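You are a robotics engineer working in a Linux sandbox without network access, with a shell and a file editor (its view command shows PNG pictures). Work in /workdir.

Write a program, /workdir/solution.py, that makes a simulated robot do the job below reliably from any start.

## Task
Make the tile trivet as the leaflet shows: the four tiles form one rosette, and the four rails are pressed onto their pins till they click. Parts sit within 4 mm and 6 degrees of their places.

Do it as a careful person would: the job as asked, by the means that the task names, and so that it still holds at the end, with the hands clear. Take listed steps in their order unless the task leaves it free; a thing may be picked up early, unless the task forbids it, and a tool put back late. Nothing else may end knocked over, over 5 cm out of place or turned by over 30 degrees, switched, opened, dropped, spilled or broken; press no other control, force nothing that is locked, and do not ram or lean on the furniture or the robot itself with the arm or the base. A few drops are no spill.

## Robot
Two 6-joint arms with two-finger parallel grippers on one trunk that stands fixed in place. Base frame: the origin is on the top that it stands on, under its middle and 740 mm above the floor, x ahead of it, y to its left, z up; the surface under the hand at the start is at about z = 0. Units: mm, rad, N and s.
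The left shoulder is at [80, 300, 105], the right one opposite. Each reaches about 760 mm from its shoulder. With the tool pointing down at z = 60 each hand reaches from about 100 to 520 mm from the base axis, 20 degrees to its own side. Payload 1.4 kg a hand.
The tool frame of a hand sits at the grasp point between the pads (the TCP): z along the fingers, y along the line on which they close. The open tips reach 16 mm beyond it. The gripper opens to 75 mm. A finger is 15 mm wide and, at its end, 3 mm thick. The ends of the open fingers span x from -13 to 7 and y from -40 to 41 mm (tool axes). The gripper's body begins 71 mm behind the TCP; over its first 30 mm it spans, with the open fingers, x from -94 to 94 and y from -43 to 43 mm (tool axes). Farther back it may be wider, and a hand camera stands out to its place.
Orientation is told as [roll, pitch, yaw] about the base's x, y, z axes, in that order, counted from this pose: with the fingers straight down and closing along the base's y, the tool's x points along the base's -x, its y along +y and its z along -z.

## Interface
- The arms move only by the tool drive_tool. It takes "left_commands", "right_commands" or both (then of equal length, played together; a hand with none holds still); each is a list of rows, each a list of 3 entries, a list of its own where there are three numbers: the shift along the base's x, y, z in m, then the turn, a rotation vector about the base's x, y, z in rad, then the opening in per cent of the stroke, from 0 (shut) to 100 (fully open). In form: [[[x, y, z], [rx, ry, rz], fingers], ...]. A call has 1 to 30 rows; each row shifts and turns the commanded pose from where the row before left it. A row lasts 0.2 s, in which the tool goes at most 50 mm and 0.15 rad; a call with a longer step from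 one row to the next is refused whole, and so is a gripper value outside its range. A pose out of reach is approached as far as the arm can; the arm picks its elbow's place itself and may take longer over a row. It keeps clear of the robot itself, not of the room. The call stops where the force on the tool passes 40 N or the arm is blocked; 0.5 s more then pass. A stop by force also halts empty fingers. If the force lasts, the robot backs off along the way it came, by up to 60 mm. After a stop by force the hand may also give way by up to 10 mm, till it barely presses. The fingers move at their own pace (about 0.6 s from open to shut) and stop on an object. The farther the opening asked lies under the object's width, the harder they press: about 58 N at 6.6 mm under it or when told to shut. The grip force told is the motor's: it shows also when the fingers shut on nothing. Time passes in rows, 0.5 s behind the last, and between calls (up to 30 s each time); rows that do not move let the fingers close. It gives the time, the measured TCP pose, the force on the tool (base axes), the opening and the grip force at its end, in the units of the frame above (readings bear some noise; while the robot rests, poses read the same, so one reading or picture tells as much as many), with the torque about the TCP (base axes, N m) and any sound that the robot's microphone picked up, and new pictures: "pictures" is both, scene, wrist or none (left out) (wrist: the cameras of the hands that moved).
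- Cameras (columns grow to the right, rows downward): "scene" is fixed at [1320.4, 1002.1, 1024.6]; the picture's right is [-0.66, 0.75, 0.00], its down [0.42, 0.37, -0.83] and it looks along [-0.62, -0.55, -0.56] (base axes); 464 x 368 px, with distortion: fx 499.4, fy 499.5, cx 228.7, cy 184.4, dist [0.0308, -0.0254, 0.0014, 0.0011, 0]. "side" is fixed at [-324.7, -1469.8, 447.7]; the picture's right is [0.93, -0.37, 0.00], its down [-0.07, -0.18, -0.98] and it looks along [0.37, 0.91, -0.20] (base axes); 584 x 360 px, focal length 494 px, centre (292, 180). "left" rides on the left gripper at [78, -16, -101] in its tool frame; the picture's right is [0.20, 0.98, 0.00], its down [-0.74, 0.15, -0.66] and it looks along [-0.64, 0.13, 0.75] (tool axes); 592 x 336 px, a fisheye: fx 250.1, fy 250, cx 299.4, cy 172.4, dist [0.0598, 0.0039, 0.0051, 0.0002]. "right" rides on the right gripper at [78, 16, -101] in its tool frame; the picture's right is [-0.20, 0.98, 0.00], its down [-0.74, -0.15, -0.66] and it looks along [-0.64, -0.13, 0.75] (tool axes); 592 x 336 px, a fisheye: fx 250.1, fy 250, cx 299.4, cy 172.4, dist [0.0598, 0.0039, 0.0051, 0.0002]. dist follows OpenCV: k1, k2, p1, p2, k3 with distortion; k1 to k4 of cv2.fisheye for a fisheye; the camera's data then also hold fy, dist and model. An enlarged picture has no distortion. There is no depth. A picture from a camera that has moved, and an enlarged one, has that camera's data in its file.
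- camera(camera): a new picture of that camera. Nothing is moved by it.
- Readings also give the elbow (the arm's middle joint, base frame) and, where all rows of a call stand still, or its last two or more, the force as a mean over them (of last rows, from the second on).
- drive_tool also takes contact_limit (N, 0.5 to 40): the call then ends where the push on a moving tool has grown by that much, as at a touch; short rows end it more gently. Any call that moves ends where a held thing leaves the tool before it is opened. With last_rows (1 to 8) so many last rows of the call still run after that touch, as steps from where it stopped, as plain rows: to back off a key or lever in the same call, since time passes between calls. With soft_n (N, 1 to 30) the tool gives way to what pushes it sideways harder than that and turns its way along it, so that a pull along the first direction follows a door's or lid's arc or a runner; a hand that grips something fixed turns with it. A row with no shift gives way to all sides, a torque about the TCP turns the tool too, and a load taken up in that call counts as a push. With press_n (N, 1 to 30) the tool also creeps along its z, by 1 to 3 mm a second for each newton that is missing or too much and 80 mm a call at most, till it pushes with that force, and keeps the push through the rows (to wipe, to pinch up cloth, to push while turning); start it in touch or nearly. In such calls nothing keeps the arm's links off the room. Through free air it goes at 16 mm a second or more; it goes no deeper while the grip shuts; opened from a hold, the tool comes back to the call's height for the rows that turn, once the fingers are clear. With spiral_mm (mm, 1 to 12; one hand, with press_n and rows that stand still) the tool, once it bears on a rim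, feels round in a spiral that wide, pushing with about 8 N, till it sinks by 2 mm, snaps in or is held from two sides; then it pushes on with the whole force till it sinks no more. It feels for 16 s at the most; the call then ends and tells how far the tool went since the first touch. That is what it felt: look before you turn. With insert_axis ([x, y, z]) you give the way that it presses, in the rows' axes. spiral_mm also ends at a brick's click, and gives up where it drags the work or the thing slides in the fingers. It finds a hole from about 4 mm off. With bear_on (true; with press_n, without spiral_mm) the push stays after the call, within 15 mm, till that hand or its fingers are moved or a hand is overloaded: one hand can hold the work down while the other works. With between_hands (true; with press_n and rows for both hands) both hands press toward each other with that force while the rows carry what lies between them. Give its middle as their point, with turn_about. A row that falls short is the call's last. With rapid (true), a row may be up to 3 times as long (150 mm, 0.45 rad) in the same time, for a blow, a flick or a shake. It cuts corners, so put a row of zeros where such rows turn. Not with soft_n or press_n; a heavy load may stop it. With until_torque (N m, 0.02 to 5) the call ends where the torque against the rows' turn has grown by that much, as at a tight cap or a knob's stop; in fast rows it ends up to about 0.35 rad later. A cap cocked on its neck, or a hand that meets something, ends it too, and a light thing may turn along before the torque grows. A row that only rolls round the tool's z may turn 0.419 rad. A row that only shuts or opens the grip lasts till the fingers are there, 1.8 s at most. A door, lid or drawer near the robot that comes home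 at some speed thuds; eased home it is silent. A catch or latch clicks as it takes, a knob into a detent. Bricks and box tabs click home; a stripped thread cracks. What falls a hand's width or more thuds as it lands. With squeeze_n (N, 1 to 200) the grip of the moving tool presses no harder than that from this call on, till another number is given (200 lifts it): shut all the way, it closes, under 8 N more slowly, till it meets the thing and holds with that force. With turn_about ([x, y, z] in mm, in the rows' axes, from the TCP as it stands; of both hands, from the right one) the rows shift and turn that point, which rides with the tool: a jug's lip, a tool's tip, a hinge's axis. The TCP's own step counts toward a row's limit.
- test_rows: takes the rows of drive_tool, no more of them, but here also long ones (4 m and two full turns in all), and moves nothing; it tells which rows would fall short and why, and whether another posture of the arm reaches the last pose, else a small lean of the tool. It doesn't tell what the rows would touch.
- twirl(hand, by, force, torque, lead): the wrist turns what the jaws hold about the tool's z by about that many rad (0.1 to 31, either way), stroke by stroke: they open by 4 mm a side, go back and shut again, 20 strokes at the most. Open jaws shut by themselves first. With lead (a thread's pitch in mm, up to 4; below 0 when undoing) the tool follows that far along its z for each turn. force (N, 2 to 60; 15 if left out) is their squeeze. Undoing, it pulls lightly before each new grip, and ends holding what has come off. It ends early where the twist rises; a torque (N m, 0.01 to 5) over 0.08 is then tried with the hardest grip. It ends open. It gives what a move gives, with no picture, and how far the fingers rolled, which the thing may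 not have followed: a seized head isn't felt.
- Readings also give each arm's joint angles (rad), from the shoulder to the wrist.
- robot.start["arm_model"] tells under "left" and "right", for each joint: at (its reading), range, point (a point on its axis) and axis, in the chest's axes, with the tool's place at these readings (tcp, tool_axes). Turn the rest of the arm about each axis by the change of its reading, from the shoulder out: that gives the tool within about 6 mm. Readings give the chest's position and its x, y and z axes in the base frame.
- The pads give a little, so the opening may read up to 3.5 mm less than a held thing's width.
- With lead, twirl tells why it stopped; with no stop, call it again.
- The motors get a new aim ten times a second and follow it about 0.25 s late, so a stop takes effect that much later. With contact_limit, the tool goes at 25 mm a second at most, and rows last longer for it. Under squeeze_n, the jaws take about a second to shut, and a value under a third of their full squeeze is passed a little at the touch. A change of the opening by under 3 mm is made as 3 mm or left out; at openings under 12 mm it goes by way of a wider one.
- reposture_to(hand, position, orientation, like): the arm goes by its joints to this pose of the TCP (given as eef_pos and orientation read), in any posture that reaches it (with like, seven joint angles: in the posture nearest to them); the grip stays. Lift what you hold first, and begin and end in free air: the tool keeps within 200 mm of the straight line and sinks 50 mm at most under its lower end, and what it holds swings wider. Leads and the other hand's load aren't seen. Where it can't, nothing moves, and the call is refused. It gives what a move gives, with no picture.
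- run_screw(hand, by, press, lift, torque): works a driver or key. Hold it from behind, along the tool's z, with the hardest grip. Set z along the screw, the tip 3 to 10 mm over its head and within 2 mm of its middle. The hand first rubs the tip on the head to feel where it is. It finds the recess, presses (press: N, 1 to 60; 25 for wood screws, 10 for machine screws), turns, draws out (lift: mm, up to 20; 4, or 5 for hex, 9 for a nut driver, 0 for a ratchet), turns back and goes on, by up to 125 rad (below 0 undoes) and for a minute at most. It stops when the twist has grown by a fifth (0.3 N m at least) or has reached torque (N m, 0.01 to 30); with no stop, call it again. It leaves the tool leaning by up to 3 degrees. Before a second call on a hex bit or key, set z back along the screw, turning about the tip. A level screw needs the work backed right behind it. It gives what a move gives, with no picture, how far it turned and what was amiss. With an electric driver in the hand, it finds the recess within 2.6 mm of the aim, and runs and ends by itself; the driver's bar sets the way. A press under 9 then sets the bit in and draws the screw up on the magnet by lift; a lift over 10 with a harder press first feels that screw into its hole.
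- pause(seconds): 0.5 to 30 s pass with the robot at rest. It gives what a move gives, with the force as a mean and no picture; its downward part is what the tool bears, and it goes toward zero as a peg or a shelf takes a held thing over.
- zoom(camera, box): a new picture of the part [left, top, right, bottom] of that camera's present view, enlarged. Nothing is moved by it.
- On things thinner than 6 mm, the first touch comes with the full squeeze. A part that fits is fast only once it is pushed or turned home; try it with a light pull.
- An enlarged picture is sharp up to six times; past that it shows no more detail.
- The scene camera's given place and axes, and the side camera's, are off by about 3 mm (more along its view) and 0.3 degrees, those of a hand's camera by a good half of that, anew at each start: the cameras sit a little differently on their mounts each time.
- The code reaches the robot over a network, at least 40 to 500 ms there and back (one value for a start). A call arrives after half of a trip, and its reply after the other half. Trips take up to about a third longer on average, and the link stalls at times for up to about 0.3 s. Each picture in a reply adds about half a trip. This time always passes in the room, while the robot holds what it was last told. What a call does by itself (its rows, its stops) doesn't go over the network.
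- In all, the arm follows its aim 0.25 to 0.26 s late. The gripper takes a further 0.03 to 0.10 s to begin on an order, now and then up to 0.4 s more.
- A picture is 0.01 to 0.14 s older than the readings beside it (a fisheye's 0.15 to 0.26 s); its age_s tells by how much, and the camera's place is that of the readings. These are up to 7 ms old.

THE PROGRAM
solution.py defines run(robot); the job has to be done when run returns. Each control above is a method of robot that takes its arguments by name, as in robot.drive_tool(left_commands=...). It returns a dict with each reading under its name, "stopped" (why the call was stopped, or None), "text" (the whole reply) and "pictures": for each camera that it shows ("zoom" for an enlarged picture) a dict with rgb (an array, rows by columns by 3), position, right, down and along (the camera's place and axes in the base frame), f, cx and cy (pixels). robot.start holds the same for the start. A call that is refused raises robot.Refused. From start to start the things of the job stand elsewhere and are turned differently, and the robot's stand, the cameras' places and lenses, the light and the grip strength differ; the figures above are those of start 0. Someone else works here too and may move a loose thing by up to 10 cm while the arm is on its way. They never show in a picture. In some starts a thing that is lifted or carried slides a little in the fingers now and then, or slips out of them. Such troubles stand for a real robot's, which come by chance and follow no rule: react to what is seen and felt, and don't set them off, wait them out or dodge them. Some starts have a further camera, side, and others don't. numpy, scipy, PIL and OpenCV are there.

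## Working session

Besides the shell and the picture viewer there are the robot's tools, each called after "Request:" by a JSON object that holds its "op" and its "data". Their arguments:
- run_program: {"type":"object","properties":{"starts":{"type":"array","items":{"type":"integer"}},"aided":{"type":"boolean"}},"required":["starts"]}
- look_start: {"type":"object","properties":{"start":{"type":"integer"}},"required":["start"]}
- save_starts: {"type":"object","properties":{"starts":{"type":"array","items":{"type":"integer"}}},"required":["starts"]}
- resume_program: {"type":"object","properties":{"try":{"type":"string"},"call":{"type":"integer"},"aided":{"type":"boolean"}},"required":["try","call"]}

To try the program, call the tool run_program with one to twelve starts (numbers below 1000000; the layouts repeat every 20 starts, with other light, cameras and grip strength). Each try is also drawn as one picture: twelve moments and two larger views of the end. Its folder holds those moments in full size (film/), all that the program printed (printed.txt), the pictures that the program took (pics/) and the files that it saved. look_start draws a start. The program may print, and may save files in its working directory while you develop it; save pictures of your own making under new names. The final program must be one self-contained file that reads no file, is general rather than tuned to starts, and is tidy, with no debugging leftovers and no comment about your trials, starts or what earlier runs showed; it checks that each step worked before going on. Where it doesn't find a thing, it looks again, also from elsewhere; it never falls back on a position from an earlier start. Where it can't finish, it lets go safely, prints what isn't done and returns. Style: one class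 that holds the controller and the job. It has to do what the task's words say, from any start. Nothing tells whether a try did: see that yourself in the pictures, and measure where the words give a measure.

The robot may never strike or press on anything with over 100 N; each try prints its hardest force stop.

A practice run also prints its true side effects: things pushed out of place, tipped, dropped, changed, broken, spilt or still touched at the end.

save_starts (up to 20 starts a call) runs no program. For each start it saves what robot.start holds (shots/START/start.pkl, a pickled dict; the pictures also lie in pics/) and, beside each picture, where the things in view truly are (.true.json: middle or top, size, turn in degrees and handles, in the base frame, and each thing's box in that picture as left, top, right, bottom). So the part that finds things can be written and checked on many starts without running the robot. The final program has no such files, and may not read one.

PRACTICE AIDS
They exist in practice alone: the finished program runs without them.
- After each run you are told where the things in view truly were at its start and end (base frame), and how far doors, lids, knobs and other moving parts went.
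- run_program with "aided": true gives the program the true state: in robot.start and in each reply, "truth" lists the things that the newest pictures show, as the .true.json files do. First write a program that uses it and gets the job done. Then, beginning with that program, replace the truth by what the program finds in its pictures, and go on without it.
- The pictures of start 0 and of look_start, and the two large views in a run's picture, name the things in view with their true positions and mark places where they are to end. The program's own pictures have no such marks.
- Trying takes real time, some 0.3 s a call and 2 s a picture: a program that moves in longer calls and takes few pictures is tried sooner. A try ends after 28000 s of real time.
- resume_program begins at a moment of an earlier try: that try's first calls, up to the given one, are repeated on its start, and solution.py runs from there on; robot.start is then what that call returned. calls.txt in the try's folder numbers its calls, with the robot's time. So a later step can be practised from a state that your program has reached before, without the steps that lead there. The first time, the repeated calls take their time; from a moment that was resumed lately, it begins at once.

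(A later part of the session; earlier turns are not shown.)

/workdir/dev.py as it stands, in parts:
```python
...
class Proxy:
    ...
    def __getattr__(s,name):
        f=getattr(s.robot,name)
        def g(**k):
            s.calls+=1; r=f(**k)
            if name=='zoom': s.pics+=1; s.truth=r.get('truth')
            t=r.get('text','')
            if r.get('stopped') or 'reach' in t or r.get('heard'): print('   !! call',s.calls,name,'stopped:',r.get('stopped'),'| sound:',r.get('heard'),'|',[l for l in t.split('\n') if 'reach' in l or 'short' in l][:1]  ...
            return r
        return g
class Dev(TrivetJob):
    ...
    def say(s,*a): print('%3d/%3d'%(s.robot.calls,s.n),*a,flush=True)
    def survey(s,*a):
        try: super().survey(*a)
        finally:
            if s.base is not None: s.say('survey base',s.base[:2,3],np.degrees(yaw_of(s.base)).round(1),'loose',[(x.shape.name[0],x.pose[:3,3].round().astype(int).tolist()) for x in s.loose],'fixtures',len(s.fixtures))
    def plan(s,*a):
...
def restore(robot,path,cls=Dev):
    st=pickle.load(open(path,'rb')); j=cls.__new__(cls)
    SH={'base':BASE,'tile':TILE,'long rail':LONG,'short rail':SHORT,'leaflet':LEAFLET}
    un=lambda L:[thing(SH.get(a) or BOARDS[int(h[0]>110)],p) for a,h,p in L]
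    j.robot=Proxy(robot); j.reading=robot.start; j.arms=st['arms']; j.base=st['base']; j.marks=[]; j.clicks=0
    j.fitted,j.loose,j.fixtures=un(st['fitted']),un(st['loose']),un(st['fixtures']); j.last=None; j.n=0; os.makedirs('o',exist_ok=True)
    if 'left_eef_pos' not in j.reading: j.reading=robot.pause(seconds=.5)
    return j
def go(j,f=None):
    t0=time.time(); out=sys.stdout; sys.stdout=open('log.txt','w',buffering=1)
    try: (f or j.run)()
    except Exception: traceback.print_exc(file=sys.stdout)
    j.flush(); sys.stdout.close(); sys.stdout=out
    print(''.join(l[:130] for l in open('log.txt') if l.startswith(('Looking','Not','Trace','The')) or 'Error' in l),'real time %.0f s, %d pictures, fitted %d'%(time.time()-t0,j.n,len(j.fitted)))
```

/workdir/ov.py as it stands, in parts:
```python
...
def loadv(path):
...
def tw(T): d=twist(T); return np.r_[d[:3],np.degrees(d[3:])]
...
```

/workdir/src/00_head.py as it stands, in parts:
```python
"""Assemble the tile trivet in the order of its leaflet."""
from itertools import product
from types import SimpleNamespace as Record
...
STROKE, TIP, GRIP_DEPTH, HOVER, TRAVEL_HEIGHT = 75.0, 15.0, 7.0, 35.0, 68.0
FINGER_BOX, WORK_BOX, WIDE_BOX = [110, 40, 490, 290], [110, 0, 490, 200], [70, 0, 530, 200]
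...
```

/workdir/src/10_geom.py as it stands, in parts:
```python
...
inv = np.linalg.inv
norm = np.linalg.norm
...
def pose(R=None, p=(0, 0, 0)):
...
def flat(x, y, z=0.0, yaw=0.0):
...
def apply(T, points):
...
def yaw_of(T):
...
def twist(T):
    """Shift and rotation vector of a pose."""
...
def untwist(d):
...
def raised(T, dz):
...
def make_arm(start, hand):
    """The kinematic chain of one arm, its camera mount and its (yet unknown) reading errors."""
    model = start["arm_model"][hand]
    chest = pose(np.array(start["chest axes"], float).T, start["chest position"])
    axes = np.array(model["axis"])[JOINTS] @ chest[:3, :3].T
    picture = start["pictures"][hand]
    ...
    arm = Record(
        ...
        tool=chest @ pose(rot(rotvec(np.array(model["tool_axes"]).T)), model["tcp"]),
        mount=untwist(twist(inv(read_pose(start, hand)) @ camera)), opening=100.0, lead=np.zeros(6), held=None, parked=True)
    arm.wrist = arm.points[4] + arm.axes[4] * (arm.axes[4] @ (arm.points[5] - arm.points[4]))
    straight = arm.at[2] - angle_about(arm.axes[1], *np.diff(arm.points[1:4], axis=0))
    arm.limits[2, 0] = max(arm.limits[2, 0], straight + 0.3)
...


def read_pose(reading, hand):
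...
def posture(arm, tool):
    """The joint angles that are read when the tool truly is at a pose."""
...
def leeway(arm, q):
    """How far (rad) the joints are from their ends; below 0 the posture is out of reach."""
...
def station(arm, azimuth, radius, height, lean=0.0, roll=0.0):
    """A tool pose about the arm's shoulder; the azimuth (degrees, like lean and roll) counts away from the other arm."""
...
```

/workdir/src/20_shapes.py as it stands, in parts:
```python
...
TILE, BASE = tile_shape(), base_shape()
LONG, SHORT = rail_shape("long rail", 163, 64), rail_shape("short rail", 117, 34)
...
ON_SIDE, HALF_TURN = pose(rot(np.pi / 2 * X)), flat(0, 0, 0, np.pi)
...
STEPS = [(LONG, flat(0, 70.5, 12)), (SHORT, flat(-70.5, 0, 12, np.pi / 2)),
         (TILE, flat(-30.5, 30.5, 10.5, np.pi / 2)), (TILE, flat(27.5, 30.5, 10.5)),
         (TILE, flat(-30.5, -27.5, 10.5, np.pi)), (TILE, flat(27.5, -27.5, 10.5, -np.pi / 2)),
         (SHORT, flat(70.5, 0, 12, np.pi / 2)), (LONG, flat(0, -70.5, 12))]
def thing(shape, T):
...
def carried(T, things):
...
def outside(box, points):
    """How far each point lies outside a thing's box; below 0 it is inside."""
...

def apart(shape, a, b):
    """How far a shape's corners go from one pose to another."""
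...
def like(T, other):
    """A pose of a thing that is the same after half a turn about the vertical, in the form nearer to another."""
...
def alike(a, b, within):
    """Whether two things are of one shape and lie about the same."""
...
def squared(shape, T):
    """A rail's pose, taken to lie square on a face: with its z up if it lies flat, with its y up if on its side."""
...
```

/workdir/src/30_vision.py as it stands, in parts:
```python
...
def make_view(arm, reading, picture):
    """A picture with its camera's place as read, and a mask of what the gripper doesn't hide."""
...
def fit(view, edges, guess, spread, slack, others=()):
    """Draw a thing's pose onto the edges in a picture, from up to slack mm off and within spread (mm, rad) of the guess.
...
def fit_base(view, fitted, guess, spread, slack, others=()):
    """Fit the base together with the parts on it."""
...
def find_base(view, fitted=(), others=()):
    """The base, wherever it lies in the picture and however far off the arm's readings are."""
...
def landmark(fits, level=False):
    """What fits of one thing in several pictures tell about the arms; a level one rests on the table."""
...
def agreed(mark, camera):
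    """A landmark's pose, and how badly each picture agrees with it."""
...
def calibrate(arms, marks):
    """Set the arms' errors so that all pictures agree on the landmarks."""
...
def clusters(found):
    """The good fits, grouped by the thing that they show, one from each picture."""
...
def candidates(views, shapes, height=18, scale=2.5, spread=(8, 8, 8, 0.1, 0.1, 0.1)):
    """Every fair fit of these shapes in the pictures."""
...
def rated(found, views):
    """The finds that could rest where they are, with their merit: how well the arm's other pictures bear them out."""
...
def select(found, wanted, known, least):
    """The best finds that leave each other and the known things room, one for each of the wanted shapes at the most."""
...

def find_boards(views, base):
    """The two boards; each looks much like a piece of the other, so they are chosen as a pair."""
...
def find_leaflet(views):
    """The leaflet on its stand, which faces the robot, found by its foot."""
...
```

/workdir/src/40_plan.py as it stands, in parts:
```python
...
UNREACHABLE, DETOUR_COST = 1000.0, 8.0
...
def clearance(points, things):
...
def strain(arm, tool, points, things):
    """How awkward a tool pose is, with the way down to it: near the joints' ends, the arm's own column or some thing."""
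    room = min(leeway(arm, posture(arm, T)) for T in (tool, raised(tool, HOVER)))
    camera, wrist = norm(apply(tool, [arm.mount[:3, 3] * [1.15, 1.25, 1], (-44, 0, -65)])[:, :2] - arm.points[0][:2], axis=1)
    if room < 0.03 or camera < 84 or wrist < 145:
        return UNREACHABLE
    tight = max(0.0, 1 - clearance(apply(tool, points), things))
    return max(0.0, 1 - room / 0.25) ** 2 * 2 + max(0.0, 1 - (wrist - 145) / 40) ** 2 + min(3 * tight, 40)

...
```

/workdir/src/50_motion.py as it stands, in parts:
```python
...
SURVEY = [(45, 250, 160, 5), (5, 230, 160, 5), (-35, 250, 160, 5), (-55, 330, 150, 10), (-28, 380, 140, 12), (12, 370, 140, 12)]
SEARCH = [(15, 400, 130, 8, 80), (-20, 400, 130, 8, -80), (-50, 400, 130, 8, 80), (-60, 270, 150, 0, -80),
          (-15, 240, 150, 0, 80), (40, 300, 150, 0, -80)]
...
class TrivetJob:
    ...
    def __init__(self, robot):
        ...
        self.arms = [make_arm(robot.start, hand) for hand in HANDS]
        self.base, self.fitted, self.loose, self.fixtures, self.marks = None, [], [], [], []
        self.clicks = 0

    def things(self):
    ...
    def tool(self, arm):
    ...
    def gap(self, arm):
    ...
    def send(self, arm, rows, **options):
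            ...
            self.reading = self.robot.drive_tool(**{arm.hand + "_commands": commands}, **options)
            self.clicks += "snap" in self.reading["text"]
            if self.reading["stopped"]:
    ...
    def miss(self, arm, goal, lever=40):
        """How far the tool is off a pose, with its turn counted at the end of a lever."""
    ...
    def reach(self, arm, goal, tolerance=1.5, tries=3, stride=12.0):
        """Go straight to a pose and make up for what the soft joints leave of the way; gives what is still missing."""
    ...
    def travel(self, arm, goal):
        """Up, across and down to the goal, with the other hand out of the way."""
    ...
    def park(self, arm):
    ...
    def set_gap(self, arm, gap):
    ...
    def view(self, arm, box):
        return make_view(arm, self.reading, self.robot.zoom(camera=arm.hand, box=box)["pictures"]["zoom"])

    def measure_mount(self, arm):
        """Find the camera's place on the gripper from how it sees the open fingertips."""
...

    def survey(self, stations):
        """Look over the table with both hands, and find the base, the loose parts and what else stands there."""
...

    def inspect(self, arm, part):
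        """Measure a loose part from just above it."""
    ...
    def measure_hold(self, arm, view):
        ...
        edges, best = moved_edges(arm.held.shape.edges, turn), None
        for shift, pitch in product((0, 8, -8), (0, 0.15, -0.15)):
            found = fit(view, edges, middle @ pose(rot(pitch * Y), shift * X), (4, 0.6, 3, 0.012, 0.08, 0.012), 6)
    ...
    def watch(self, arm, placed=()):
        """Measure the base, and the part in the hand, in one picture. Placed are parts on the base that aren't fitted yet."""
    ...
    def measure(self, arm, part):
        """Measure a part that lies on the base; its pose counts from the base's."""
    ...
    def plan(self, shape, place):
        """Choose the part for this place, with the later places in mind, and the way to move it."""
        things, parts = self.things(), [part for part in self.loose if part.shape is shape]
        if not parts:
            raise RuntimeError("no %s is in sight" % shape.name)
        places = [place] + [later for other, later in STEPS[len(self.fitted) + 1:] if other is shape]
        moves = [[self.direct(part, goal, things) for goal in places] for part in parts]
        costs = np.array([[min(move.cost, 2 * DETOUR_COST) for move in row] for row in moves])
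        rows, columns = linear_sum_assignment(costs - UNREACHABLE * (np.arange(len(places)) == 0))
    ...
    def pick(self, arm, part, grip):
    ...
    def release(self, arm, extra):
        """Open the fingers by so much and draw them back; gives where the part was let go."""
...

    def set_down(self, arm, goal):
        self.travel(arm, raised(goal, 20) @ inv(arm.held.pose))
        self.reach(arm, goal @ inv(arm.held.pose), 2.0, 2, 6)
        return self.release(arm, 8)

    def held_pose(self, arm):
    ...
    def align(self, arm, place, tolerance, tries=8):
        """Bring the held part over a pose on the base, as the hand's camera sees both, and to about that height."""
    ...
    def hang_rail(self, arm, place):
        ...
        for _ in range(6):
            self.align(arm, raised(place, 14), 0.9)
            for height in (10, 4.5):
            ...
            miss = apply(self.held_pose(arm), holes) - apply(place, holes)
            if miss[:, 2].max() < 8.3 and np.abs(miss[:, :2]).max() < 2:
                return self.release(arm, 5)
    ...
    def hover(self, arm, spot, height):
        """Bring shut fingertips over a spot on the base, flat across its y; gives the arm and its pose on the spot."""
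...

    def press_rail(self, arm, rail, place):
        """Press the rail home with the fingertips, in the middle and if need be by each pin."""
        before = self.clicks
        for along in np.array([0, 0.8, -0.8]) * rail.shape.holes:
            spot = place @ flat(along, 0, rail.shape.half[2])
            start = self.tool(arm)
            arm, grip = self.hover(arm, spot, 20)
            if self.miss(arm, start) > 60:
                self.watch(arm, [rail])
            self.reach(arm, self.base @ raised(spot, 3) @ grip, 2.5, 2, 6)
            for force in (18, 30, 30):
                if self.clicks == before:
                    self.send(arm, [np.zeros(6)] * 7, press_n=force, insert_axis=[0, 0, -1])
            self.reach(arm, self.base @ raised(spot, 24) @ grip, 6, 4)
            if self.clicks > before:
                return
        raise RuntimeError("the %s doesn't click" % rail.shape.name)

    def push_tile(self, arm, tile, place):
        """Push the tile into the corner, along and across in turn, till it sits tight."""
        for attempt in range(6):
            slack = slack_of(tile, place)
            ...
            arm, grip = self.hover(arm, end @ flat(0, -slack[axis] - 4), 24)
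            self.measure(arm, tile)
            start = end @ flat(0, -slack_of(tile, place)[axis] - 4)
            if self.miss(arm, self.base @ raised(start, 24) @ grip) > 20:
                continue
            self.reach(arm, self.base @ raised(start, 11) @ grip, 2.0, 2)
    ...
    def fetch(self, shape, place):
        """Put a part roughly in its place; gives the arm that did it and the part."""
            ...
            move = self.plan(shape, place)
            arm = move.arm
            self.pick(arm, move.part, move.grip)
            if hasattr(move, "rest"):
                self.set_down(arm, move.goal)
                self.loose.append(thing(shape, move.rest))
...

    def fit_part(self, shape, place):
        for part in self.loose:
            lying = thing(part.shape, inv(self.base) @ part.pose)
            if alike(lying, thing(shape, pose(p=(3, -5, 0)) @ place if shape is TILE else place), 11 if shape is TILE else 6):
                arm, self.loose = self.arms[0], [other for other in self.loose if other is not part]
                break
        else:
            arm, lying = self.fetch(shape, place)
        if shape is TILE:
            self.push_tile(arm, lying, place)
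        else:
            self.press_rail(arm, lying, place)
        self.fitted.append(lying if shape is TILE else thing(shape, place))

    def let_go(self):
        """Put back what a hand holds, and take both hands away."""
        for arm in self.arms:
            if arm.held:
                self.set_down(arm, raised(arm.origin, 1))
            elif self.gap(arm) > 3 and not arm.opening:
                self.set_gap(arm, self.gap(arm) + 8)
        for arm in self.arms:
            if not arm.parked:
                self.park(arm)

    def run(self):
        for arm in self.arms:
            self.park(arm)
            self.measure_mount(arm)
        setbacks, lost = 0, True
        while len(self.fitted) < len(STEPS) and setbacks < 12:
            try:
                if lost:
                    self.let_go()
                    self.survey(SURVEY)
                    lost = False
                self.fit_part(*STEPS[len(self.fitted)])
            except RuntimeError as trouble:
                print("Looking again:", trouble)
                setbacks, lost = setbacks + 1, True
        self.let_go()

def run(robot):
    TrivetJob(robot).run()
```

```bash
cd /workdir && cp -r src src_v1 && python3 - <<'EOF'
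def sub(p,pairs):
    s=open(p).read()
    for a,b in pairs:
        assert s.count(a)==1,(p,s.count(a),a)
        s=s.replace(a,b)
    open(p,'w').write(s)
sub('src/00_head.py',[('from itertools import product','from contextlib import suppress\nfrom itertools import product')])
sub('src/10_geom.py',[('''        mount=untwist(twist(inv(read_pose(start, hand)) @ camera)), opening=100.0, lead=np.zeros(6), held=None, parked=True)''',
'''        mount=untwist(twist(inv(read_pose(start, hand)) @ camera)),
        opening=100.0, lead=np.zeros(6), held=None, origin=None, parked=True, tried=[])''')])
sub('src/20_shapes.py',[('''def apart(shape, a, b):''','''def lies_over(part, other):
    points = apply(raised(part.pose, other.pose[2, 3] - part.pose[2, 3]), part.shape.core)
    return part.pose[2, 3] > other.pose[2, 3] + 3 and outside(other, points).min() < 3


def rise(part, place):
    """How far the part's highest corner stands above where it would be in a level place."""
    return apply(part.pose, part.shape.corners)[:, 2].max() - place[2, 3] - part.shape.half[2]


def apart(shape, a, b):''')])
sub('src/30_vision.py',[('''def find_boards(views, base):''','''def merged(part, found):
    """A part, at the pose that all its good fits agree on."""
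    mark = landmark([part] + [other for other in found if other.score > 0.7 and alike(part, other, 15)])
    return thing(part.shape, squared(part.shape, agreed(mark, camera_pose)[0]))


def find_boards(views, base):''')])
sub('src/40_plan.py',[('''    """How awkward a tool pose is, with the way down to it: near the joints' ends, the arm's own column or some thing."""
    room = min(leeway(arm, posture(arm, T)) for T in (tool, raised(tool, HOVER)))
    camera, wrist = norm(apply(tool, [arm.mount[:3, 3] * [1.15, 1.25, 1], (-44, 0, -65)])[:, :2] - arm.points[0][:2], axis=1)
    if room < 0.03 or camera < 84 or wrist < 145:
        return UNREACHABLE
    tight = max(0.0, 1 - clearance(apply(tool, points), things))
    return max(0.0, 1 - room / 0.25) ** 2 * 2 + max(0.0, 1 - (wrist - 145) / 40) ** 2 + min(3 * tight, 40)''',
'''    """How awkward a tool pose is: near the joints' ends, the robot's body or some thing, or tried in vain before."""
    room = min(leeway(arm, posture(arm, T)) for T in (tool, raised(tool, HOVER)))
    bulges = apply(tool, [arm.mount[:3, 3] * [1.15, 1.25, 1], (-44, 0, -65), (-44, 0, -185)])[:, :2]
    camera, wrist = norm(bulges[:2] - arm.points[0][:2], axis=1)
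    if room < 0.03 or camera < 84 or wrist < 145 or norm(bulges[1:], axis=1).min() < 135:
        return UNREACHABLE
    tight = max(0.0, 1 - clearance(apply(tool, points), things))
    failures = sum(np.abs((T - tool)[:3] * [50, 50, 50, 1]).max() < 5 for T in arm.tried)
    return max(0.0, 1 - room / 0.25) ** 2 * 2 + max(0.0, 1 - (wrist - 145) / 40) ** 2 + min(3 * tight, 40) + 4 * failures''')])
sub('src/50_motion.py',[
('''        self.base, self.fitted, self.loose, self.fixtures, self.marks = None, [], [], [], []
        self.clicks = 0
''','''        self.base, self.fitted, self.loose, self.fixtures = None, [], [], []
        self.marks, self.clicked = [], False
'''),
('''self.clicks += "snap" in self.reading["text"]''','''self.clicked |= "snap" in self.reading["text"]'''),
('''        return make_view(arm, self.reading, self.robot.zoom(camera=arm.hand, box=box)["pictures"]["zoom"])''',
'''        reply = self.robot.zoom(camera=arm.hand, box=box)
        self.clicked |= "snap" in reply["text"]
        return make_view(arm, self.reading, reply["pictures"]["zoom"])'''),
])
s=open('src/50_motion.py').read()
a=s.index('    def survey(self, stations):'); b=s.index('    def inspect(self, arm, part):')
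s=s[:a]+'''    def look_round(self, stations):
        views = []
        for arm in self.arms:
            for spot in stations:
                self.travel(arm, station(arm, *spot))
                if arm.opening:
                    self.set_gap(arm, 0)
                views.append(self.view(arm, WIDE_BOX))
            self.park(arm)
        return views

    def take_stock(self, views, heights):
        """Find the base, the loose parts with their tops at about these heights, and what else stands there.

        What shows in several pictures also tells how far off the arms' readings are. False if the base isn't found."""
        sights = sorted(filter(None, (find_base(view, self.fitted) for view in views)), key=lambda f: -f.score * f.seen)
        if not sights:
            return False
        best = sights[0].pose
        marks = [landmark([f for f in sights if apart(BASE, like(f.pose, best), best) < 70], level=True)]
        calibrate(self.arms, self.marks + marks)
        wanted = [shape for shape, _ in STEPS[len(self.fitted):]]
        shapes = [shape for shape in (TILE, LONG, SHORT) if any(shape is other for other in wanted)]
        found = [find for height in heights for find in candidates(views, shapes, height)]
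        marks += [landmark(group) for group in clusters(found)]
        calibrate(self.arms, self.marks + marks)
        self.marks = self.marks or marks
        base = agreed(marks[0], camera_pose)[0]
        if self.base is None:  # the tiles are pushed home away from the left arm
            base = base if base[:2, 1] @ (base[:2, 3] - self.arms[0].points[0][:2]) > 0 else base @ HALF_TURN
        elif not self.fitted:
            base = like(base, self.base)
        plate, found = thing(BASE, base), list(rated(found, views))
        self.base, self.fixtures = base, find_boards(views, plate) + find_leaflet(views)
        self.loose = [merged(part, found) for part in select(found, wanted, [plate] + carried(base, self.fitted), 1.25)]
        return True

    def survey(self, thorough):
        """Look over the table with both hands, and from further places if something is missing."""
        views = self.look_round(SURVEY)
        if thorough or not self.take_stock(views, [18]) or len(self.loose) + len(self.fitted) < len(STEPS):
            if not self.take_stock(views + self.look_round(SEARCH), [18, 31]):
                raise RuntimeError("the base isn't in sight")

'''+s[b:]
a=s.index('    def press_rail(self'); b=s.index('    def push_tile(self')
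s=s[:a]+'''    def press_rail(self, arm, rail, place):
        """Press the rail home with the fingertips till it clicks, in the middle and if need be by each pin."""
        for along in np.array([0, 0.8, -0.8]) * rail.shape.holes:
            if self.clicked:
                return
            spot, start = place @ flat(along, 0, rail.shape.half[2]), self.tool(arm)
            arm, grip = self.hover(arm, spot, 20)
            if self.miss(arm, start) > 60:
                self.watch(arm, [rail])
            self.reach(arm, self.base @ raised(spot, 3) @ grip, 2.5, 2, 6)
            for force in (18, 30, 30):
                if not self.clicked:
                    self.send(arm, [np.zeros(6)] * 7, press_n=force, insert_axis=[0, 0, -1])
            self.reach(arm, self.base @ raised(spot, 24) @ grip, 6, 4)
        if not self.clicked:
            self.measure(arm, rail)
            if not alike(rail, thing(rail.shape, place), 4):
                raise RuntimeError("the %s doesn't go down on its pins" % rail.shape.name)
            print("Not certain: a %s looks seated, but no click was heard." % rail.shape.name)

'''+s[b:]
a=s.index('    def fit_part(self'); b=s.index('def run(robot):')
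s=s[:a]+'''    def fit_part(self, shape, place):
        """Do one step of the leaflet, with the part that already lies in its place if there is one."""
        near, within = (pose(p=(3, -5, 0)) @ place, 13) if shape is TILE else (place, 7)
        for index, part in enumerate(carried(inv(self.base), self.loose)):
            if alike(part, thing(shape, near), within) and rise(part, place) < 5.5:
                arm = self.arms[0]
                del self.loose[index]
                break
        else:
            arm, part = self.fetch(shape, place)
        if shape is TILE:
            self.push_tile(arm, part, place)
        else:
            self.press_rail(arm, part, place)
        self.fitted.append(part if shape is TILE else thing(shape, place))
        self.clicked = False
        for arm in self.arms:
            arm.tried = []

    def review(self):
        """Look at the finished trivet; gives the parts that aren't seen in their places."""
        arm, _ = self.hover(self.arms[0], flat(0, 0, 18.5), 60)
        view, parts, amiss = self.watch(arm), carried(self.base, self.fitted), []
        for part in parts:
            others = [other for other in parts if other is not part]
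            found = fit(view, part.shape.edges, part.pose, (3, 3, 1, 0.01, 0.01, 0.05), 5, others)
            if found.seen > 0.3 and (found.score < 0.4 or apart(part.shape, found.pose, part.pose) > 4):
                amiss.append(part.shape.name)
        return amiss

    def let_go(self):
        """Put back what a hand holds, and take both hands away."""
        for arm in self.arms:
            if arm.held:
                self.set_down(arm, raised(arm.origin, 1))
            elif self.gap(arm) > 3 and not arm.opening:
                self.set_gap(arm, self.gap(arm) + 8)
        for arm in self.arms:
            if not arm.parked:
                self.park(arm)

    def run(self):
        troubles, setbacks, amiss = (RuntimeError, np.linalg.LinAlgError, self.robot.Refused), 0, None
        for arm in self.arms:
            with suppress(*troubles):
                self.park(arm)
                self.measure_mount(arm)
        while amiss is None and setbacks < 8:
            try:
                self.let_go()
                self.survey(thorough=setbacks > 1)
                for step in STEPS[len(self.fitted):]:
                    self.fit_part(*step)
                    setbacks = 0
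                amiss = self.review()
            except troubles as trouble:
                print("Setback:", trouble)
                setbacks += 1
        for _ in range(2):
            with suppress(*troubles):
                self.let_go()
        missing = [shape.name for shape, _ in STEPS[len(self.fitted):]] + (amiss or [])
        print("Not done, not in place: " + ", ".join(missing) if missing else "The trivet is assembled.")


'''+s[b:]
open('src/50_motion.py','w').write(s)
sub('src/50_motion.py',[
('''        if not parts:
            raise RuntimeError("no %s is in sight" % shape.name)
''','''        if not parts:
            raise RuntimeError("no %s is in sight" % shape.name)
        beneath = self.loose + [thing(BASE, self.base)]
        parts = [part for part in parts if any(lies_over(part, other) for other in beneath)] or parts
'''),
('''"""Choose the part for this place, with the later places in mind, and the way to move it."""''','''"""Choose the part for this place, with the later places in mind, and the way to move it.

        A part that lies on the base or on another part goes first."""'''),
('''    def set_down(self, arm, goal):
        self.travel(arm, raised(goal, 20) @ inv(arm.held.pose))
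        self.reach(arm, goal @ inv(arm.held.pose), 2.0, 2, 6)
        return self.release(arm, 8)
''','''    def set_down(self, arm, goal):
        self.travel(arm, raised(goal, 20) @ inv(arm.held.pose))
        self.reach(arm, goal @ inv(arm.held.pose), 2.0, 2, 6)
        self.release(arm, 8)
'''),
("self.align(arm, raised(place, 14), 0.9)","self.align(arm, raised(place, 15), 0.9)"),
("if miss[:, 2].max() < 8.3 and np.abs(miss[:, :2]).max() < 2:","if self.clicked or miss[:, 2].max() < 8.3 and np.abs(miss[:, :2]).max() < 2:"),
('''            arm = move.arm
            self.pick(arm, move.part, move.grip)
''','''            arm = move.arm
            arm.tried += [move.part.pose @ move.grip, move.goal @ move.grip]
            self.pick(arm, move.part, move.grip)
'''),
('''            self.measure(arm, tile)
            start = end''','''            self.measure(arm, tile)
            if rise(tile, place) > 6.5:
                raise RuntimeError("the tile doesn't lie flat on the plate")
            start = end'''),
('''        for shift, pitch in product((0, 8, -8), (0, 0.15, -0.15)):''','''        for shift, pitch in product((0, 8, -8, 16, -16), (0, 0.15, -0.15, 0.3, -0.3)):'''),
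])
sub('dev.py',[("        f=getattr(s.robot,name)\n","        f=getattr(s.robot,name)\n        if name=='Refused': return f\n"),
("j.clicks=0","j.clicked=False"),("l.startswith(('Looking','Not','Trace','The'))","l.startswith(('Setback','Not','Trace','The'))"),
("def survey(s,*a):\n        try: super().survey(*a)","def survey(s,*a,**k):\n        try: super().survey(*a,**k)"),
("[(x.shape.name[0],x.pose[:3,3].round().astype(int).tolist()) for x in s.loose],'fixtures',len(s.fixtures))","' '.join(x.shape.name[0]+'%d,%d,%d'%tuple(x.pose[:3,3].round()) for x in s.loose),'fix',len(s.fixtures))")])
EOF
./build.sh; cat > solution.py <<'EOF'
import sys; sys.path.insert(0,'/workdir')
from dev import *
def run(robot): go(Dev(robot))
EOF
cat > t17.py <<'EOF'
from ov import *
for f in sorted(glob.glob('runs/017_start*/o/*.pkl')):
    d=loadv(f)
    if 'measure' not in d.tag: continue
    v=d.view; P=STEPS[len(d.fitted)][1]
    for p,(s,Q) in zip(d.fitted,STEPS): p.pose=flat(*p.pose[:2,3],Q[2,3],yaw_of(p.pose))
    r=fit_base(v,d.fitted,d.base,(6,6,4,.02,.02,.04),8,carried(d.base,[thing(TILE,P)])); B=r.pose
    rr=max((fit(v,TILE.edges,B@pose(p=s)@P,(5,5,3,.03,.05,.08),7,carried(B,d.fitted)) for s in ((0,0,0),(0,-8,0),(3,-8,0))),key=lambda f:f.score)
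    T=inv(B)@rr.pose; print(f[9:16],f[-7:-4],len(d.fitted),'%.2f %.2f'%(r.score,rr.score),T[:3,3]-P[:3,3],tw(T@inv(P))[3:])
EOF
python3 t17.py
```

```text
Traceback (most recent call last):
  File "/workdir/t17.py", line 7, in <module>
    r=fit_base(v,d.fitted,d.base,(6,6,4,.02,.02,.04),8,carried(d.base,[thing(TILE,P)])); B=r.pose
                                                       ~~~~~~~^^^^^^^^^^^^^^^^^^^^^^^^
  File "/workdir/trivet.py", line 311, in carried
    return [thing(part.shape, T @ part.pose) for part in things]
                              ~~^~~~~~~~~~~
ValueError: matmul: Input operand 0 does not have enough dimensions (has 0, gufunc core with signature (n?,k),(k,m?)->(n?,m?) requires 1)
```

```bash
cd /workdir && sed -i "s/'measure' not in/'measure>watch' not in/" t17.py && python3 t17.py
```

```text
start21 027 2 0.90 0.99 [ 0.65 -7.95  0.37] [-0.03 -0.08 -0.05]
start21 028 2 0.86 0.99 [ 0.44 -0.37  0.29] [ 0.04 -0.01 -0.3 ]
start21 034 3 0.84 0.99 [ 1.15 -8.71  0.34] [ 0.07  0.03 -0.19]
start21 035 3 0.81 0.99 [ 1.62 -0.22  0.44] [ 0.03 -0.02 -0.14]
start21 040 4 0.75 0.99 [ 0.14 -9.39  0.5 ] [ 0.17 -0.49  0.34]
start21 041 4 0.77 0.99 [0.41 0.08 0.4 ] [ 0.12 -0.37 -0.06]
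start21 047 5 0.81 0.99 [ 1.48 -8.69  0.79] [-0.13  0.1  -0.16]
start21 048 5 0.81 0.99 [ 1.38 -0.89  0.82] [-0.22  0.06 -0.13]
start26 043 2 0.91 0.99 [ 0.06 -9.13  0.24] [ 0.05 -0.07 -0.02]
start26 044 2 0.86 0.99 [ 0.2  -0.29  0.27] [-0.04  0.02 -0.01]
start26 045 2 0.87 0.99 [ 0.38 -0.21  0.18] [-0.03  0.1   0.04]
start26 046 2 0.89 0.99 [ 0.05 -0.1  -0.06] [-0.04  0.1   0.01]
start26 067 3 0.80 0.99 [  0.63 -11.17   0.2 ] [0.08 0.05 0.04]
start26 068 3 0.81 0.99 [ 0.18 -1.15  0.3 ] [-0.    0.08  0.06]
start26 069 3 0.77 0.99 [ 0.41 -1.15  0.42] [ 0.19  0.02 -0.  ]
start26 070 3 0.76 0.99 [ 0.02 -1.11  0.49] [ 0.16 -0.   -0.29]
start26 075 4 0.82 0.99 [  0.17 -10.38   0.16] [ 0.07 -0.05 -0.11]
start26 076 4 0.82 0.99 [ 0.09 -0.4   0.57] [-0.05  0.2  -0.01]
start26 077 4 0.80 0.99 [ 0.41 -0.4   0.38] [ 0.02 -0.06 -0.08]
start26 078 4 0.79 0.99 [ 0.17 -0.51  0.49] [-0.02 -0.16  0.03]
start26 083 5 0.70 0.99 [ -0.26 -11.17   0.13] [ 0.17 -0.18  0.03]
start26 084 5 0.72 0.99 [-0.2  -0.02  0.17] [ 0.1  -0.02  0.01]
```

Request:
{"op": "run_program", "data": {"starts": [49,51,40,42], "aided": true}}

```text
start 49: the program ran to its end; ended at 596 s after 395 calls; force stops 0; side effects: none; picture: runs/019_start49/film.png
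truly, at the start (base frame, mm): trivet base middle [245.0, -8.0, 11.0], turned -90.0 degrees; patterned tile middle [213.0, 363.0, 12.0], turned -172.0 degrees; patterned tile middle [243.0, 235.0, 15.0], turned -61.0 degrees; patterned tile middle [330.0, 314.0, 15.0], turned -93.0 degrees; patterned tile middle [474.0, 313.0, 5.0], turned 88.0 degrees; long rail middle [420.0, -223.0, 17.0], turned -90.0 degrees; short rail middle [317.0, -170.0, 17.0], turned 168.0 degrees; long rail middle [375.0, -191.0, 17.0], turned -85.0 degrees; short rail middle [189.0, -252.0, 11.0], turned 115.0 degrees; tile board middle [331.0, 264.0, 5.0], turned -88.0 degrees; rail board middle [335.0, -223.0, 5.0], turned -90.0 degrees; jar carrier middle [575.0, -313.0, 16.0], turned -90.0 degrees; trivet leaflet middle [594.0, 35.0, 133.0], turned -88.0 degrees; hoop board middle [215.0, -263.0, -260.0], turned -90.0 degrees
truly, at the end (base frame, mm): trivet base middle [245.0, -8.0, 11.0], turned -90.0 degrees; patterned tile middle [276.0, 23.0, 16.0], turned 0.0 degrees; patterned tile middle [217.0, -37.0, 16.0], turned 180.0 degrees; patterned tile middle [218.0, 22.0, 16.0], turned 90.0 degrees; patterned tile middle [276.0, -36.0, 16.0], turned -90.0 degrees; long rail middle [316.0, -8.0, 18.0], turned -90.0 degrees; short rail middle [245.0, 63.0, 18.0], turned 90.0 degrees; long rail middle [175.0, -8.0, 18.0], turned -90.0 degrees; short rail middle [245.0, -78.0, 18.0], turned -89.0 degrees; tile board middle [331.0, 264.0, 5.0], turned -88.0 degrees; rail board middle [336.0, -222.0, 5.0], turned -90.0 degrees; jar carrier middle [575.0, -313.0, 16.0], turned -90.0 degrees
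Setback: the short rail isn't between the fingers as it should be
Not certain: a short rail looks seated, but no click was heard.
The trivet is assembled.
 real time 745 s, 84 pictures, fitted 8

start 51: the program ran to its end; ended at 1032 s after 601 calls; force stops 0; side effects: none; picture: runs/019_start51/film.png
truly, at the start (base frame, mm): trivet base middle [336.0, 33.0, 11.0], turned -72.0 degrees; patterned tile middle [461.0, 304.0, 11.0], turned 1.0 degrees; patterned tile middle [238.0, 260.0, 15.0], turned 0.0 degrees; patterned tile middle [233.0, 346.0, 14.0], turned -38.0 degrees; patterned tile middle [422.0, 213.0, 15.0], turned -90.0 degrees; long rail middle [374.0, -280.0, 17.0], turned -71.0 degrees; short rail middle [482.0, -144.0, 11.0], turned 4.0 degrees; long rail middle [252.0, -126.0, 17.0], turned 176.0 degrees; short rail middle [249.0, -223.0, 17.0], turned 0.0 degrees; tile board middle [334.0, 259.0, 5.0], turned -92.0 degrees; rail board middle [335.0, -223.0, 5.0], turned -90.0 degrees; jar carrier middle [575.0, -313.0, 16.0], turned -90.0 degrees; trivet leaflet middle [595.0, 27.0, 133.0], turned -90.0 degrees
truly, at the end (base frame, mm): trivet base middle [325.0, 26.0, 11.0], turned -77.0 degrees; patterned tile middle [361.0, 6.0, 16.0], turned -77.0 degrees; patterned tile middle [348.0, 63.0, 16.0], turned 13.0 degrees; patterned tile middle [304.0, -7.0, 16.0], turned -167.0 degrees; patterned tile middle [292.0, 50.0, 16.0], turned 103.0 degrees; long rail middle [394.0, 42.0, 18.0], turned -77.0 degrees; short rail middle [310.0, 95.0, 18.0], turned -77.0 degrees; long rail middle [256.0, 11.0, 18.0], turned -77.0 degrees; short rail middle [340.0, -42.0, 18.0], turned -77.0 degrees; tile board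 middle [334.0, 259.0, 5.0], turned -92.0 degrees; rail board middle [335.0, -223.0, 5.0], turned -90.0 degrees; jar carrier middle [575.0, -313.0, 16.0], turned -90.0 degrees
Setback: the long rail doesn't go down on its pins
Setback: the fingers don't get down beside the short rail
Setback: the right hand doesn't get where it is sent
The trivet is assembled.
 real time 1225 s, 153 pictures, fitted 8

start 40: the program ran to its end; ended at 603 s after 501 calls; force stops 0; side effects: none; picture: runs/019_start40/film.png
truly, at the start (base frame, mm): trivet base middle [385.0, 93.0, 11.0], turned -94.0 degrees; patterned tile middle [233.0, 377.0, 11.0], turned 121.0 degrees; patterned tile middle [239.0, 259.0, 14.0], turned 131.0 degrees; patterned tile middle [417.0, 437.0, 13.0], turned -57.0 degrees; patterned tile middle [405.0, 297.0, 15.0], turned -3.0 degrees; long rail middle [399.0, -169.0, 17.0], turned -81.0 degrees; short rail middle [230.0, -113.0, 17.0], turned 115.0 degrees; long rail middle [355.0, -254.0, 17.0], turned -89.0 degrees; short rail middle [225.0, -263.0, 17.0], turned 145.0 degrees; tile board middle [355.0, 334.0, 5.0], turned -97.0 degrees; rail board middle [315.0, -182.0, 5.0], turned -81.0 degrees; jar carrier middle [575.0, -263.0, 16.0], turned -90.0 degrees; trivet leaflet middle [587.0, 71.0, 133.0], turned -90.0 degrees; tomato jar middle [475.0, 327.0, -214.0], turned -90.0 degrees; oak stave middle [340.0, 400.0, -212.0], turned -90.0 degrees; oak stave middle [275.0, 400.0, -212.0], turned -90.0 degrees
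truly, at the end (base frame, mm): trivet base middle [384.0, 92.0, 11.0], turned -93.0 degrees; patterned tile middle [412.0, 62.0, 16.0], turned -94.0 degrees; patterned tile middle [416.0, 121.0, 16.0], turned -3.0 degrees; patterned tile middle [357.0, 122.0, 16.0], turned 88.0 degrees; patterned tile middle [352.0, 64.0, 16.0], turned 178.0 degrees; long rail middle [454.0, 88.0, 18.0], turned 87.0 degrees; short rail middle [388.0, 162.0, 18.0], turned 87.0 degrees; long rail middle [314.0, 96.0, 18.0], turned -93.0 degrees; short rail middle [380.0, 22.0, 18.0], turned 87.0 degrees; tile board middle [355.0, 334.0, 5.0], turned -97.0 degrees; rail board middle [315.0, -182.0, 5.0], turned -81.0 degrees; oak stave middle [275.0, 464.0, -212.0], turned -90.0 degrees; oak stave middle [210.0, 464.0, -212.0], turned -90.0 degrees; oak stave middle [340.0, 464.0, -212.0], turned -90.0 degrees; oak stave middle [275.0, 400.0, -212.0], turned -90.0 degrees; oak stave middle [210.0, 400.0, -212.0], turned -90.0 degrees
Setback: the tile isn't where it was
Not done, not in place: short rail
 real time 808 s, 127 pictures, fitted 8

start 42: the program ran to its end; ended at 381 s after 265 calls; force stops 0; side effects: none; picture: runs/019_start42/film.png
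truly, at the start (base frame, mm): trivet base middle [275.0, 133.0, 11.0], turned -52.0 degrees; patterned tile middle [265.0, 482.0, 15.0], turned -156.0 degrees; patterned tile middle [222.0, 314.0, 11.0], turned -29.0 degrees; patterned tile middle [363.0, 436.0, 15.0], turned 6.0 degrees; patterned tile middle [418.0, 347.0, 15.0], turned 53.0 degrees; long rail middle [415.0, -123.0, 17.0], turned -89.0 degrees; short rail middle [264.0, -94.0, 17.0], turned -157.0 degrees; long rail middle [358.0, -124.0, 17.0], turned -89.0 degrees; short rail middle [154.0, -164.0, 12.0], turned 100.0 degrees; tile board middle [345.0, 383.0, 5.0], turned -87.0 degrees; rail board middle [330.0, -124.0, 5.0], turned -89.0 degrees; jar carrier middle [575.0, -213.0, 16.0], turned -90.0 degrees; trivet leaflet middle [577.0, 138.0, 133.0], turned -90.0 degrees
truly, at the end (base frame, mm): trivet base middle [275.0, 133.0, 11.0], turned -52.0 degrees; patterned tile middle [234.0, 139.0, 16.0], turned 128.0 degrees; patterned tile middle [271.0, 94.0, 16.0], turned -142.0 degrees; patterned tile middle [280.0, 176.0, 16.0], turned 38.0 degrees; patterned tile middle [316.0, 130.0, 16.0], turned -52.0 degrees; long rail middle [220.0, 89.0, 18.0], turned -51.0 degrees; short rail middle [319.0, 78.0, 18.0], turned 128.0 degrees; long rail middle [330.0, 177.0, 18.0], turned -52.0 degrees; short rail middle [231.0, 188.0, 18.0], turned 128.0 degrees; tile board middle [345.0, 383.0, 5.0], turned -87.0 degrees; rail board middle [330.0, -124.0, 5.0], turned -89.0 degrees
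The trivet is assembled.
 real time 458 s, 58 pictures, fitted 8
```

```bash
cd /workdir
grep -n "PLAN\|Setback\|!!\|Not \|survey" runs/019_start49/log.txt | cut -c1-210; sed -n '/step 6/,/step 7/p' runs/019_start49/log.txt | grep -v "PLAN\|survey\|!!"| cut -c1-190
```

```text
1: 34/ 14 survey base [244.71  -8.13] -90.1 loose t242,235,17 t473,313,3 t212,362,14 t328,314,16 l420,-224,13 l375,-192,14 s317,-171,15 s188,-256,7 fix 3
2: 34/ 14 PLAN step 0 long rail [ 420.32 -224.31   13.24] right cost 0.0 lean 0 
8:   !! call 58 drive_tool stopped: None | sound: snap | 
9: 62/ 18 PLAN step 1 short rail [ 316.61 -171.11   15.07] right cost 0.0 lean 0 
12:   !! call 70 drive_tool stopped: stopped in row 14 (right hand): the held thing left the tool; the commanded pose is now the measured one | sound: None | 
13:Setback: the short rail isn't between the fingers as it should be
14: 97/ 31 survey base [244.7   -8.29] -90.0 loose t242,235,17 t472,312,3 t329,314,15 t212,362,13 l375,-192,14 s266,15,25 s189,-253,9 fix 3
15: 97/ 31 PLAN step 1 short rail [266.3   14.61  24.91] left cost 0.0 lean 0 
26:   !! call 135 drive_tool stopped: None | sound: snap | 
27:138/ 40 PLAN step 2 tile [211.81 361.97  13.03] left cost 0.2 lean 0 
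37:175/ 48 PLAN step 3 tile [471.91 312.49   3.43] left cost 0.8 lean 0 
47:214/ 56 PLAN step 4 tile [328.68 313.82  15.16] left cost 0.0 lean 0 
55:244/ 62 PLAN step 5 tile [241.94 234.81  16.99] left cost 0.0 lean 0 
63:271/ 68 PLAN step 6 short rail [ 188.7  -253.37    9.45] right cost 8.8 lean 0 via [329.7 260.1  16.5]
66:290/ 69 PLAN step 6 short rail [329.7 260.1  16.5] left cost 0.3 lean 0 
78:Not certain: a short rail looks seated, but no click was heard.
79:360/ 79 PLAN step 7 long rail [ 374.96 -191.94   13.96] right cost 0.0 lean 0 
85:   !! call 386 drive_tool stopped: None | sound: snap | 
276/ 69 inspect [ 2.27 -4.82  0.17  0.05  0.96  6.02] 0.88/0.88
283/ 69 picked gap 12.2 hold [ 0.14 -2.73 -0.    0.    0.   -0.02]
295/ 70 inspect [-1.89 -0.92  0.34 -0.04 -1.26 -3.35] 0.91/1.00
301/ 70 picked gap 20.7 hold [ 0.69 -0.   -0.34 -0.   -0.01  0.  ]
303/ 71 watch dbase [ 0.46 -0.68 -1.42  0.1 ] dhold [-0.69  0.04  0.83 -0.06  0.18  0.02] off [-2.33 -0.28 30.5 ] [ 0.72  0.2  -0.16] 0.96/0.75 0.90/0.68
306/ 72 watch dbase [ 0.09 -0.16 -0.08 -0.01] dhold [-1.97 -0.51 -2.86  0.06  1.92 -0.45] off [-0.24  1.93 10.16] [ 1.94 -0.03 -0.31] 0.81/0.74 0.90/0.63
309/ 73 watch dbase [-0.34 -0.38  0.07 -0.11] dhold [-0.36 -0.1  -0.67 -0.    0.66 -0.08] off [-0.15  0.5  14.12] [0.67 0.17 0.06] 0.84/0.74 0.91/0.66
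313/ 74 watch dbase [ 0.76  0.6  -0.49  0.09] dhold [ 0.05 -0.01  0.05 -0.05  0.92 -0.07] off [-0.1  -0.99  8.61] [ 0.87 -0.19 -0.01] 0.81/0.74 0.90/0.67
317/ 75 watch dbase [-0.42 -0.61  1.29  0.01] dhold [ 0.07  0.03  0.13  0.08 -0.38  0.03] off [-1.14 -1.81 13.1 ] [ 0.03  0.29 -0.25] 0.83/0.74 0.92/0.68
320/ 76 watch dbase [-0.29  0.77 -0.41  0.1 ] dhold [-0.03 -0.04 -0.02 -0.11  0.17 -0.04] off [ 0.89 -0.95 16.74] [ 0.32 -0.08 -0.14] 0.87/0.74 0.91/0.67
323/ 77 watch dbase [-0.08 -0.1  -0.06 -0.  ] dhold [ 0.05  0.08  0.09  0.14 -0.12  0.04] off [ 0.2  -0.52 16.42] [ 0.15 -0.13  0.01] 0.82/0.74 0.91/0.67
327/ 78 watch dbase [-0.58 -0.24 -0.11  0.04] dhold [ 0.05 -0.03  0.12 -0.06  0.05 -0.03] off [-0.64  1.5   2.55] [ 0.04 -0.12  0.17] 0.77/0.74 0.92/0.65
360/ 79 measure dbase [ 0.62 -1.51  0.05 -0.18] off [ 0.17 -0.71  1.46] [0.52 0.18 0.52] slack  0.87/0.70 0.94/0.53
Not certain: a short rail looks seated, but no click was heard.
```

```bash
cd /workdir && cat > t18.py <<'EOF'
from ov import *
for r,ks in (('019_start49',(69,70,79,84)),):
    for k in ks:
        d=loadv('runs/%s/o/%03d.pkl'%(r,k))
        tr=d.truth
        if isinstance(tr,dict): tr=sum(tr.values(),[])
        print(k,[{a:b for a,b in t.items() if a not in('box','boxes')} for t in tr if 'short' in str(t.get('name',t))])
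EOF
python3 t18.py; python3 mont.py v/m1.jpg 3 592 runs/019_start49/o/0{69,70,79}.jpg; ls runs/019_start49/pics | sed -n '1,6p'
```

```text
69 [{'name': 'short rail', 'centre': [245.0, 63.0, 18.0], 'size': [22.0, 117.0, 13.0], 'yaw': 90.0, 'tilt': 0, 'foot_top_z': [11.0, 24.0]}, {'name': 'short rail', 'centre': [189.0, -252.0, 11.0], 'size': [22.0, 117.0, 13.0], 'yaw': 115.0, 'tilt': 90, 'foot_top_z': [0.0, 22.0]}]
70 []
79 [{'name': 'short rail', 'centre': [245.0, 63.0, 18.0], 'size': [22.0, 117.0, 13.0], 'yaw': 90.0, 'tilt': 0, 'foot_top_z': [11.0, 24.0]}, {'name': 'short rail', 'centre': [245.0, -78.0, 18.0], 'size': [22.0, 117.0, 13.0], 'yaw': -89.0, 'tilt': 180, 'foot_top_z': [11.0, 24.0]}]
84 [{'name': 'short rail', 'centre': [245.0, 63.0, 18.0], 'size': [22.0, 117.0, 13.0], 'yaw': 90.0, 'tilt': 0, 'foot_top_z': [11.0, 24.0]}, {'name': 'short rail', 'centre': [245.0, -78.0, 18.0], 'size': [22.0, 117.0, 13.0], 'yaw': -89.0, 'tilt': 180, 'foot_top_z': [11.0, 24.0]}]
000_left.json
000_left.png
000_right.json
000_right.png
000_scene.json
000_scene.png
```

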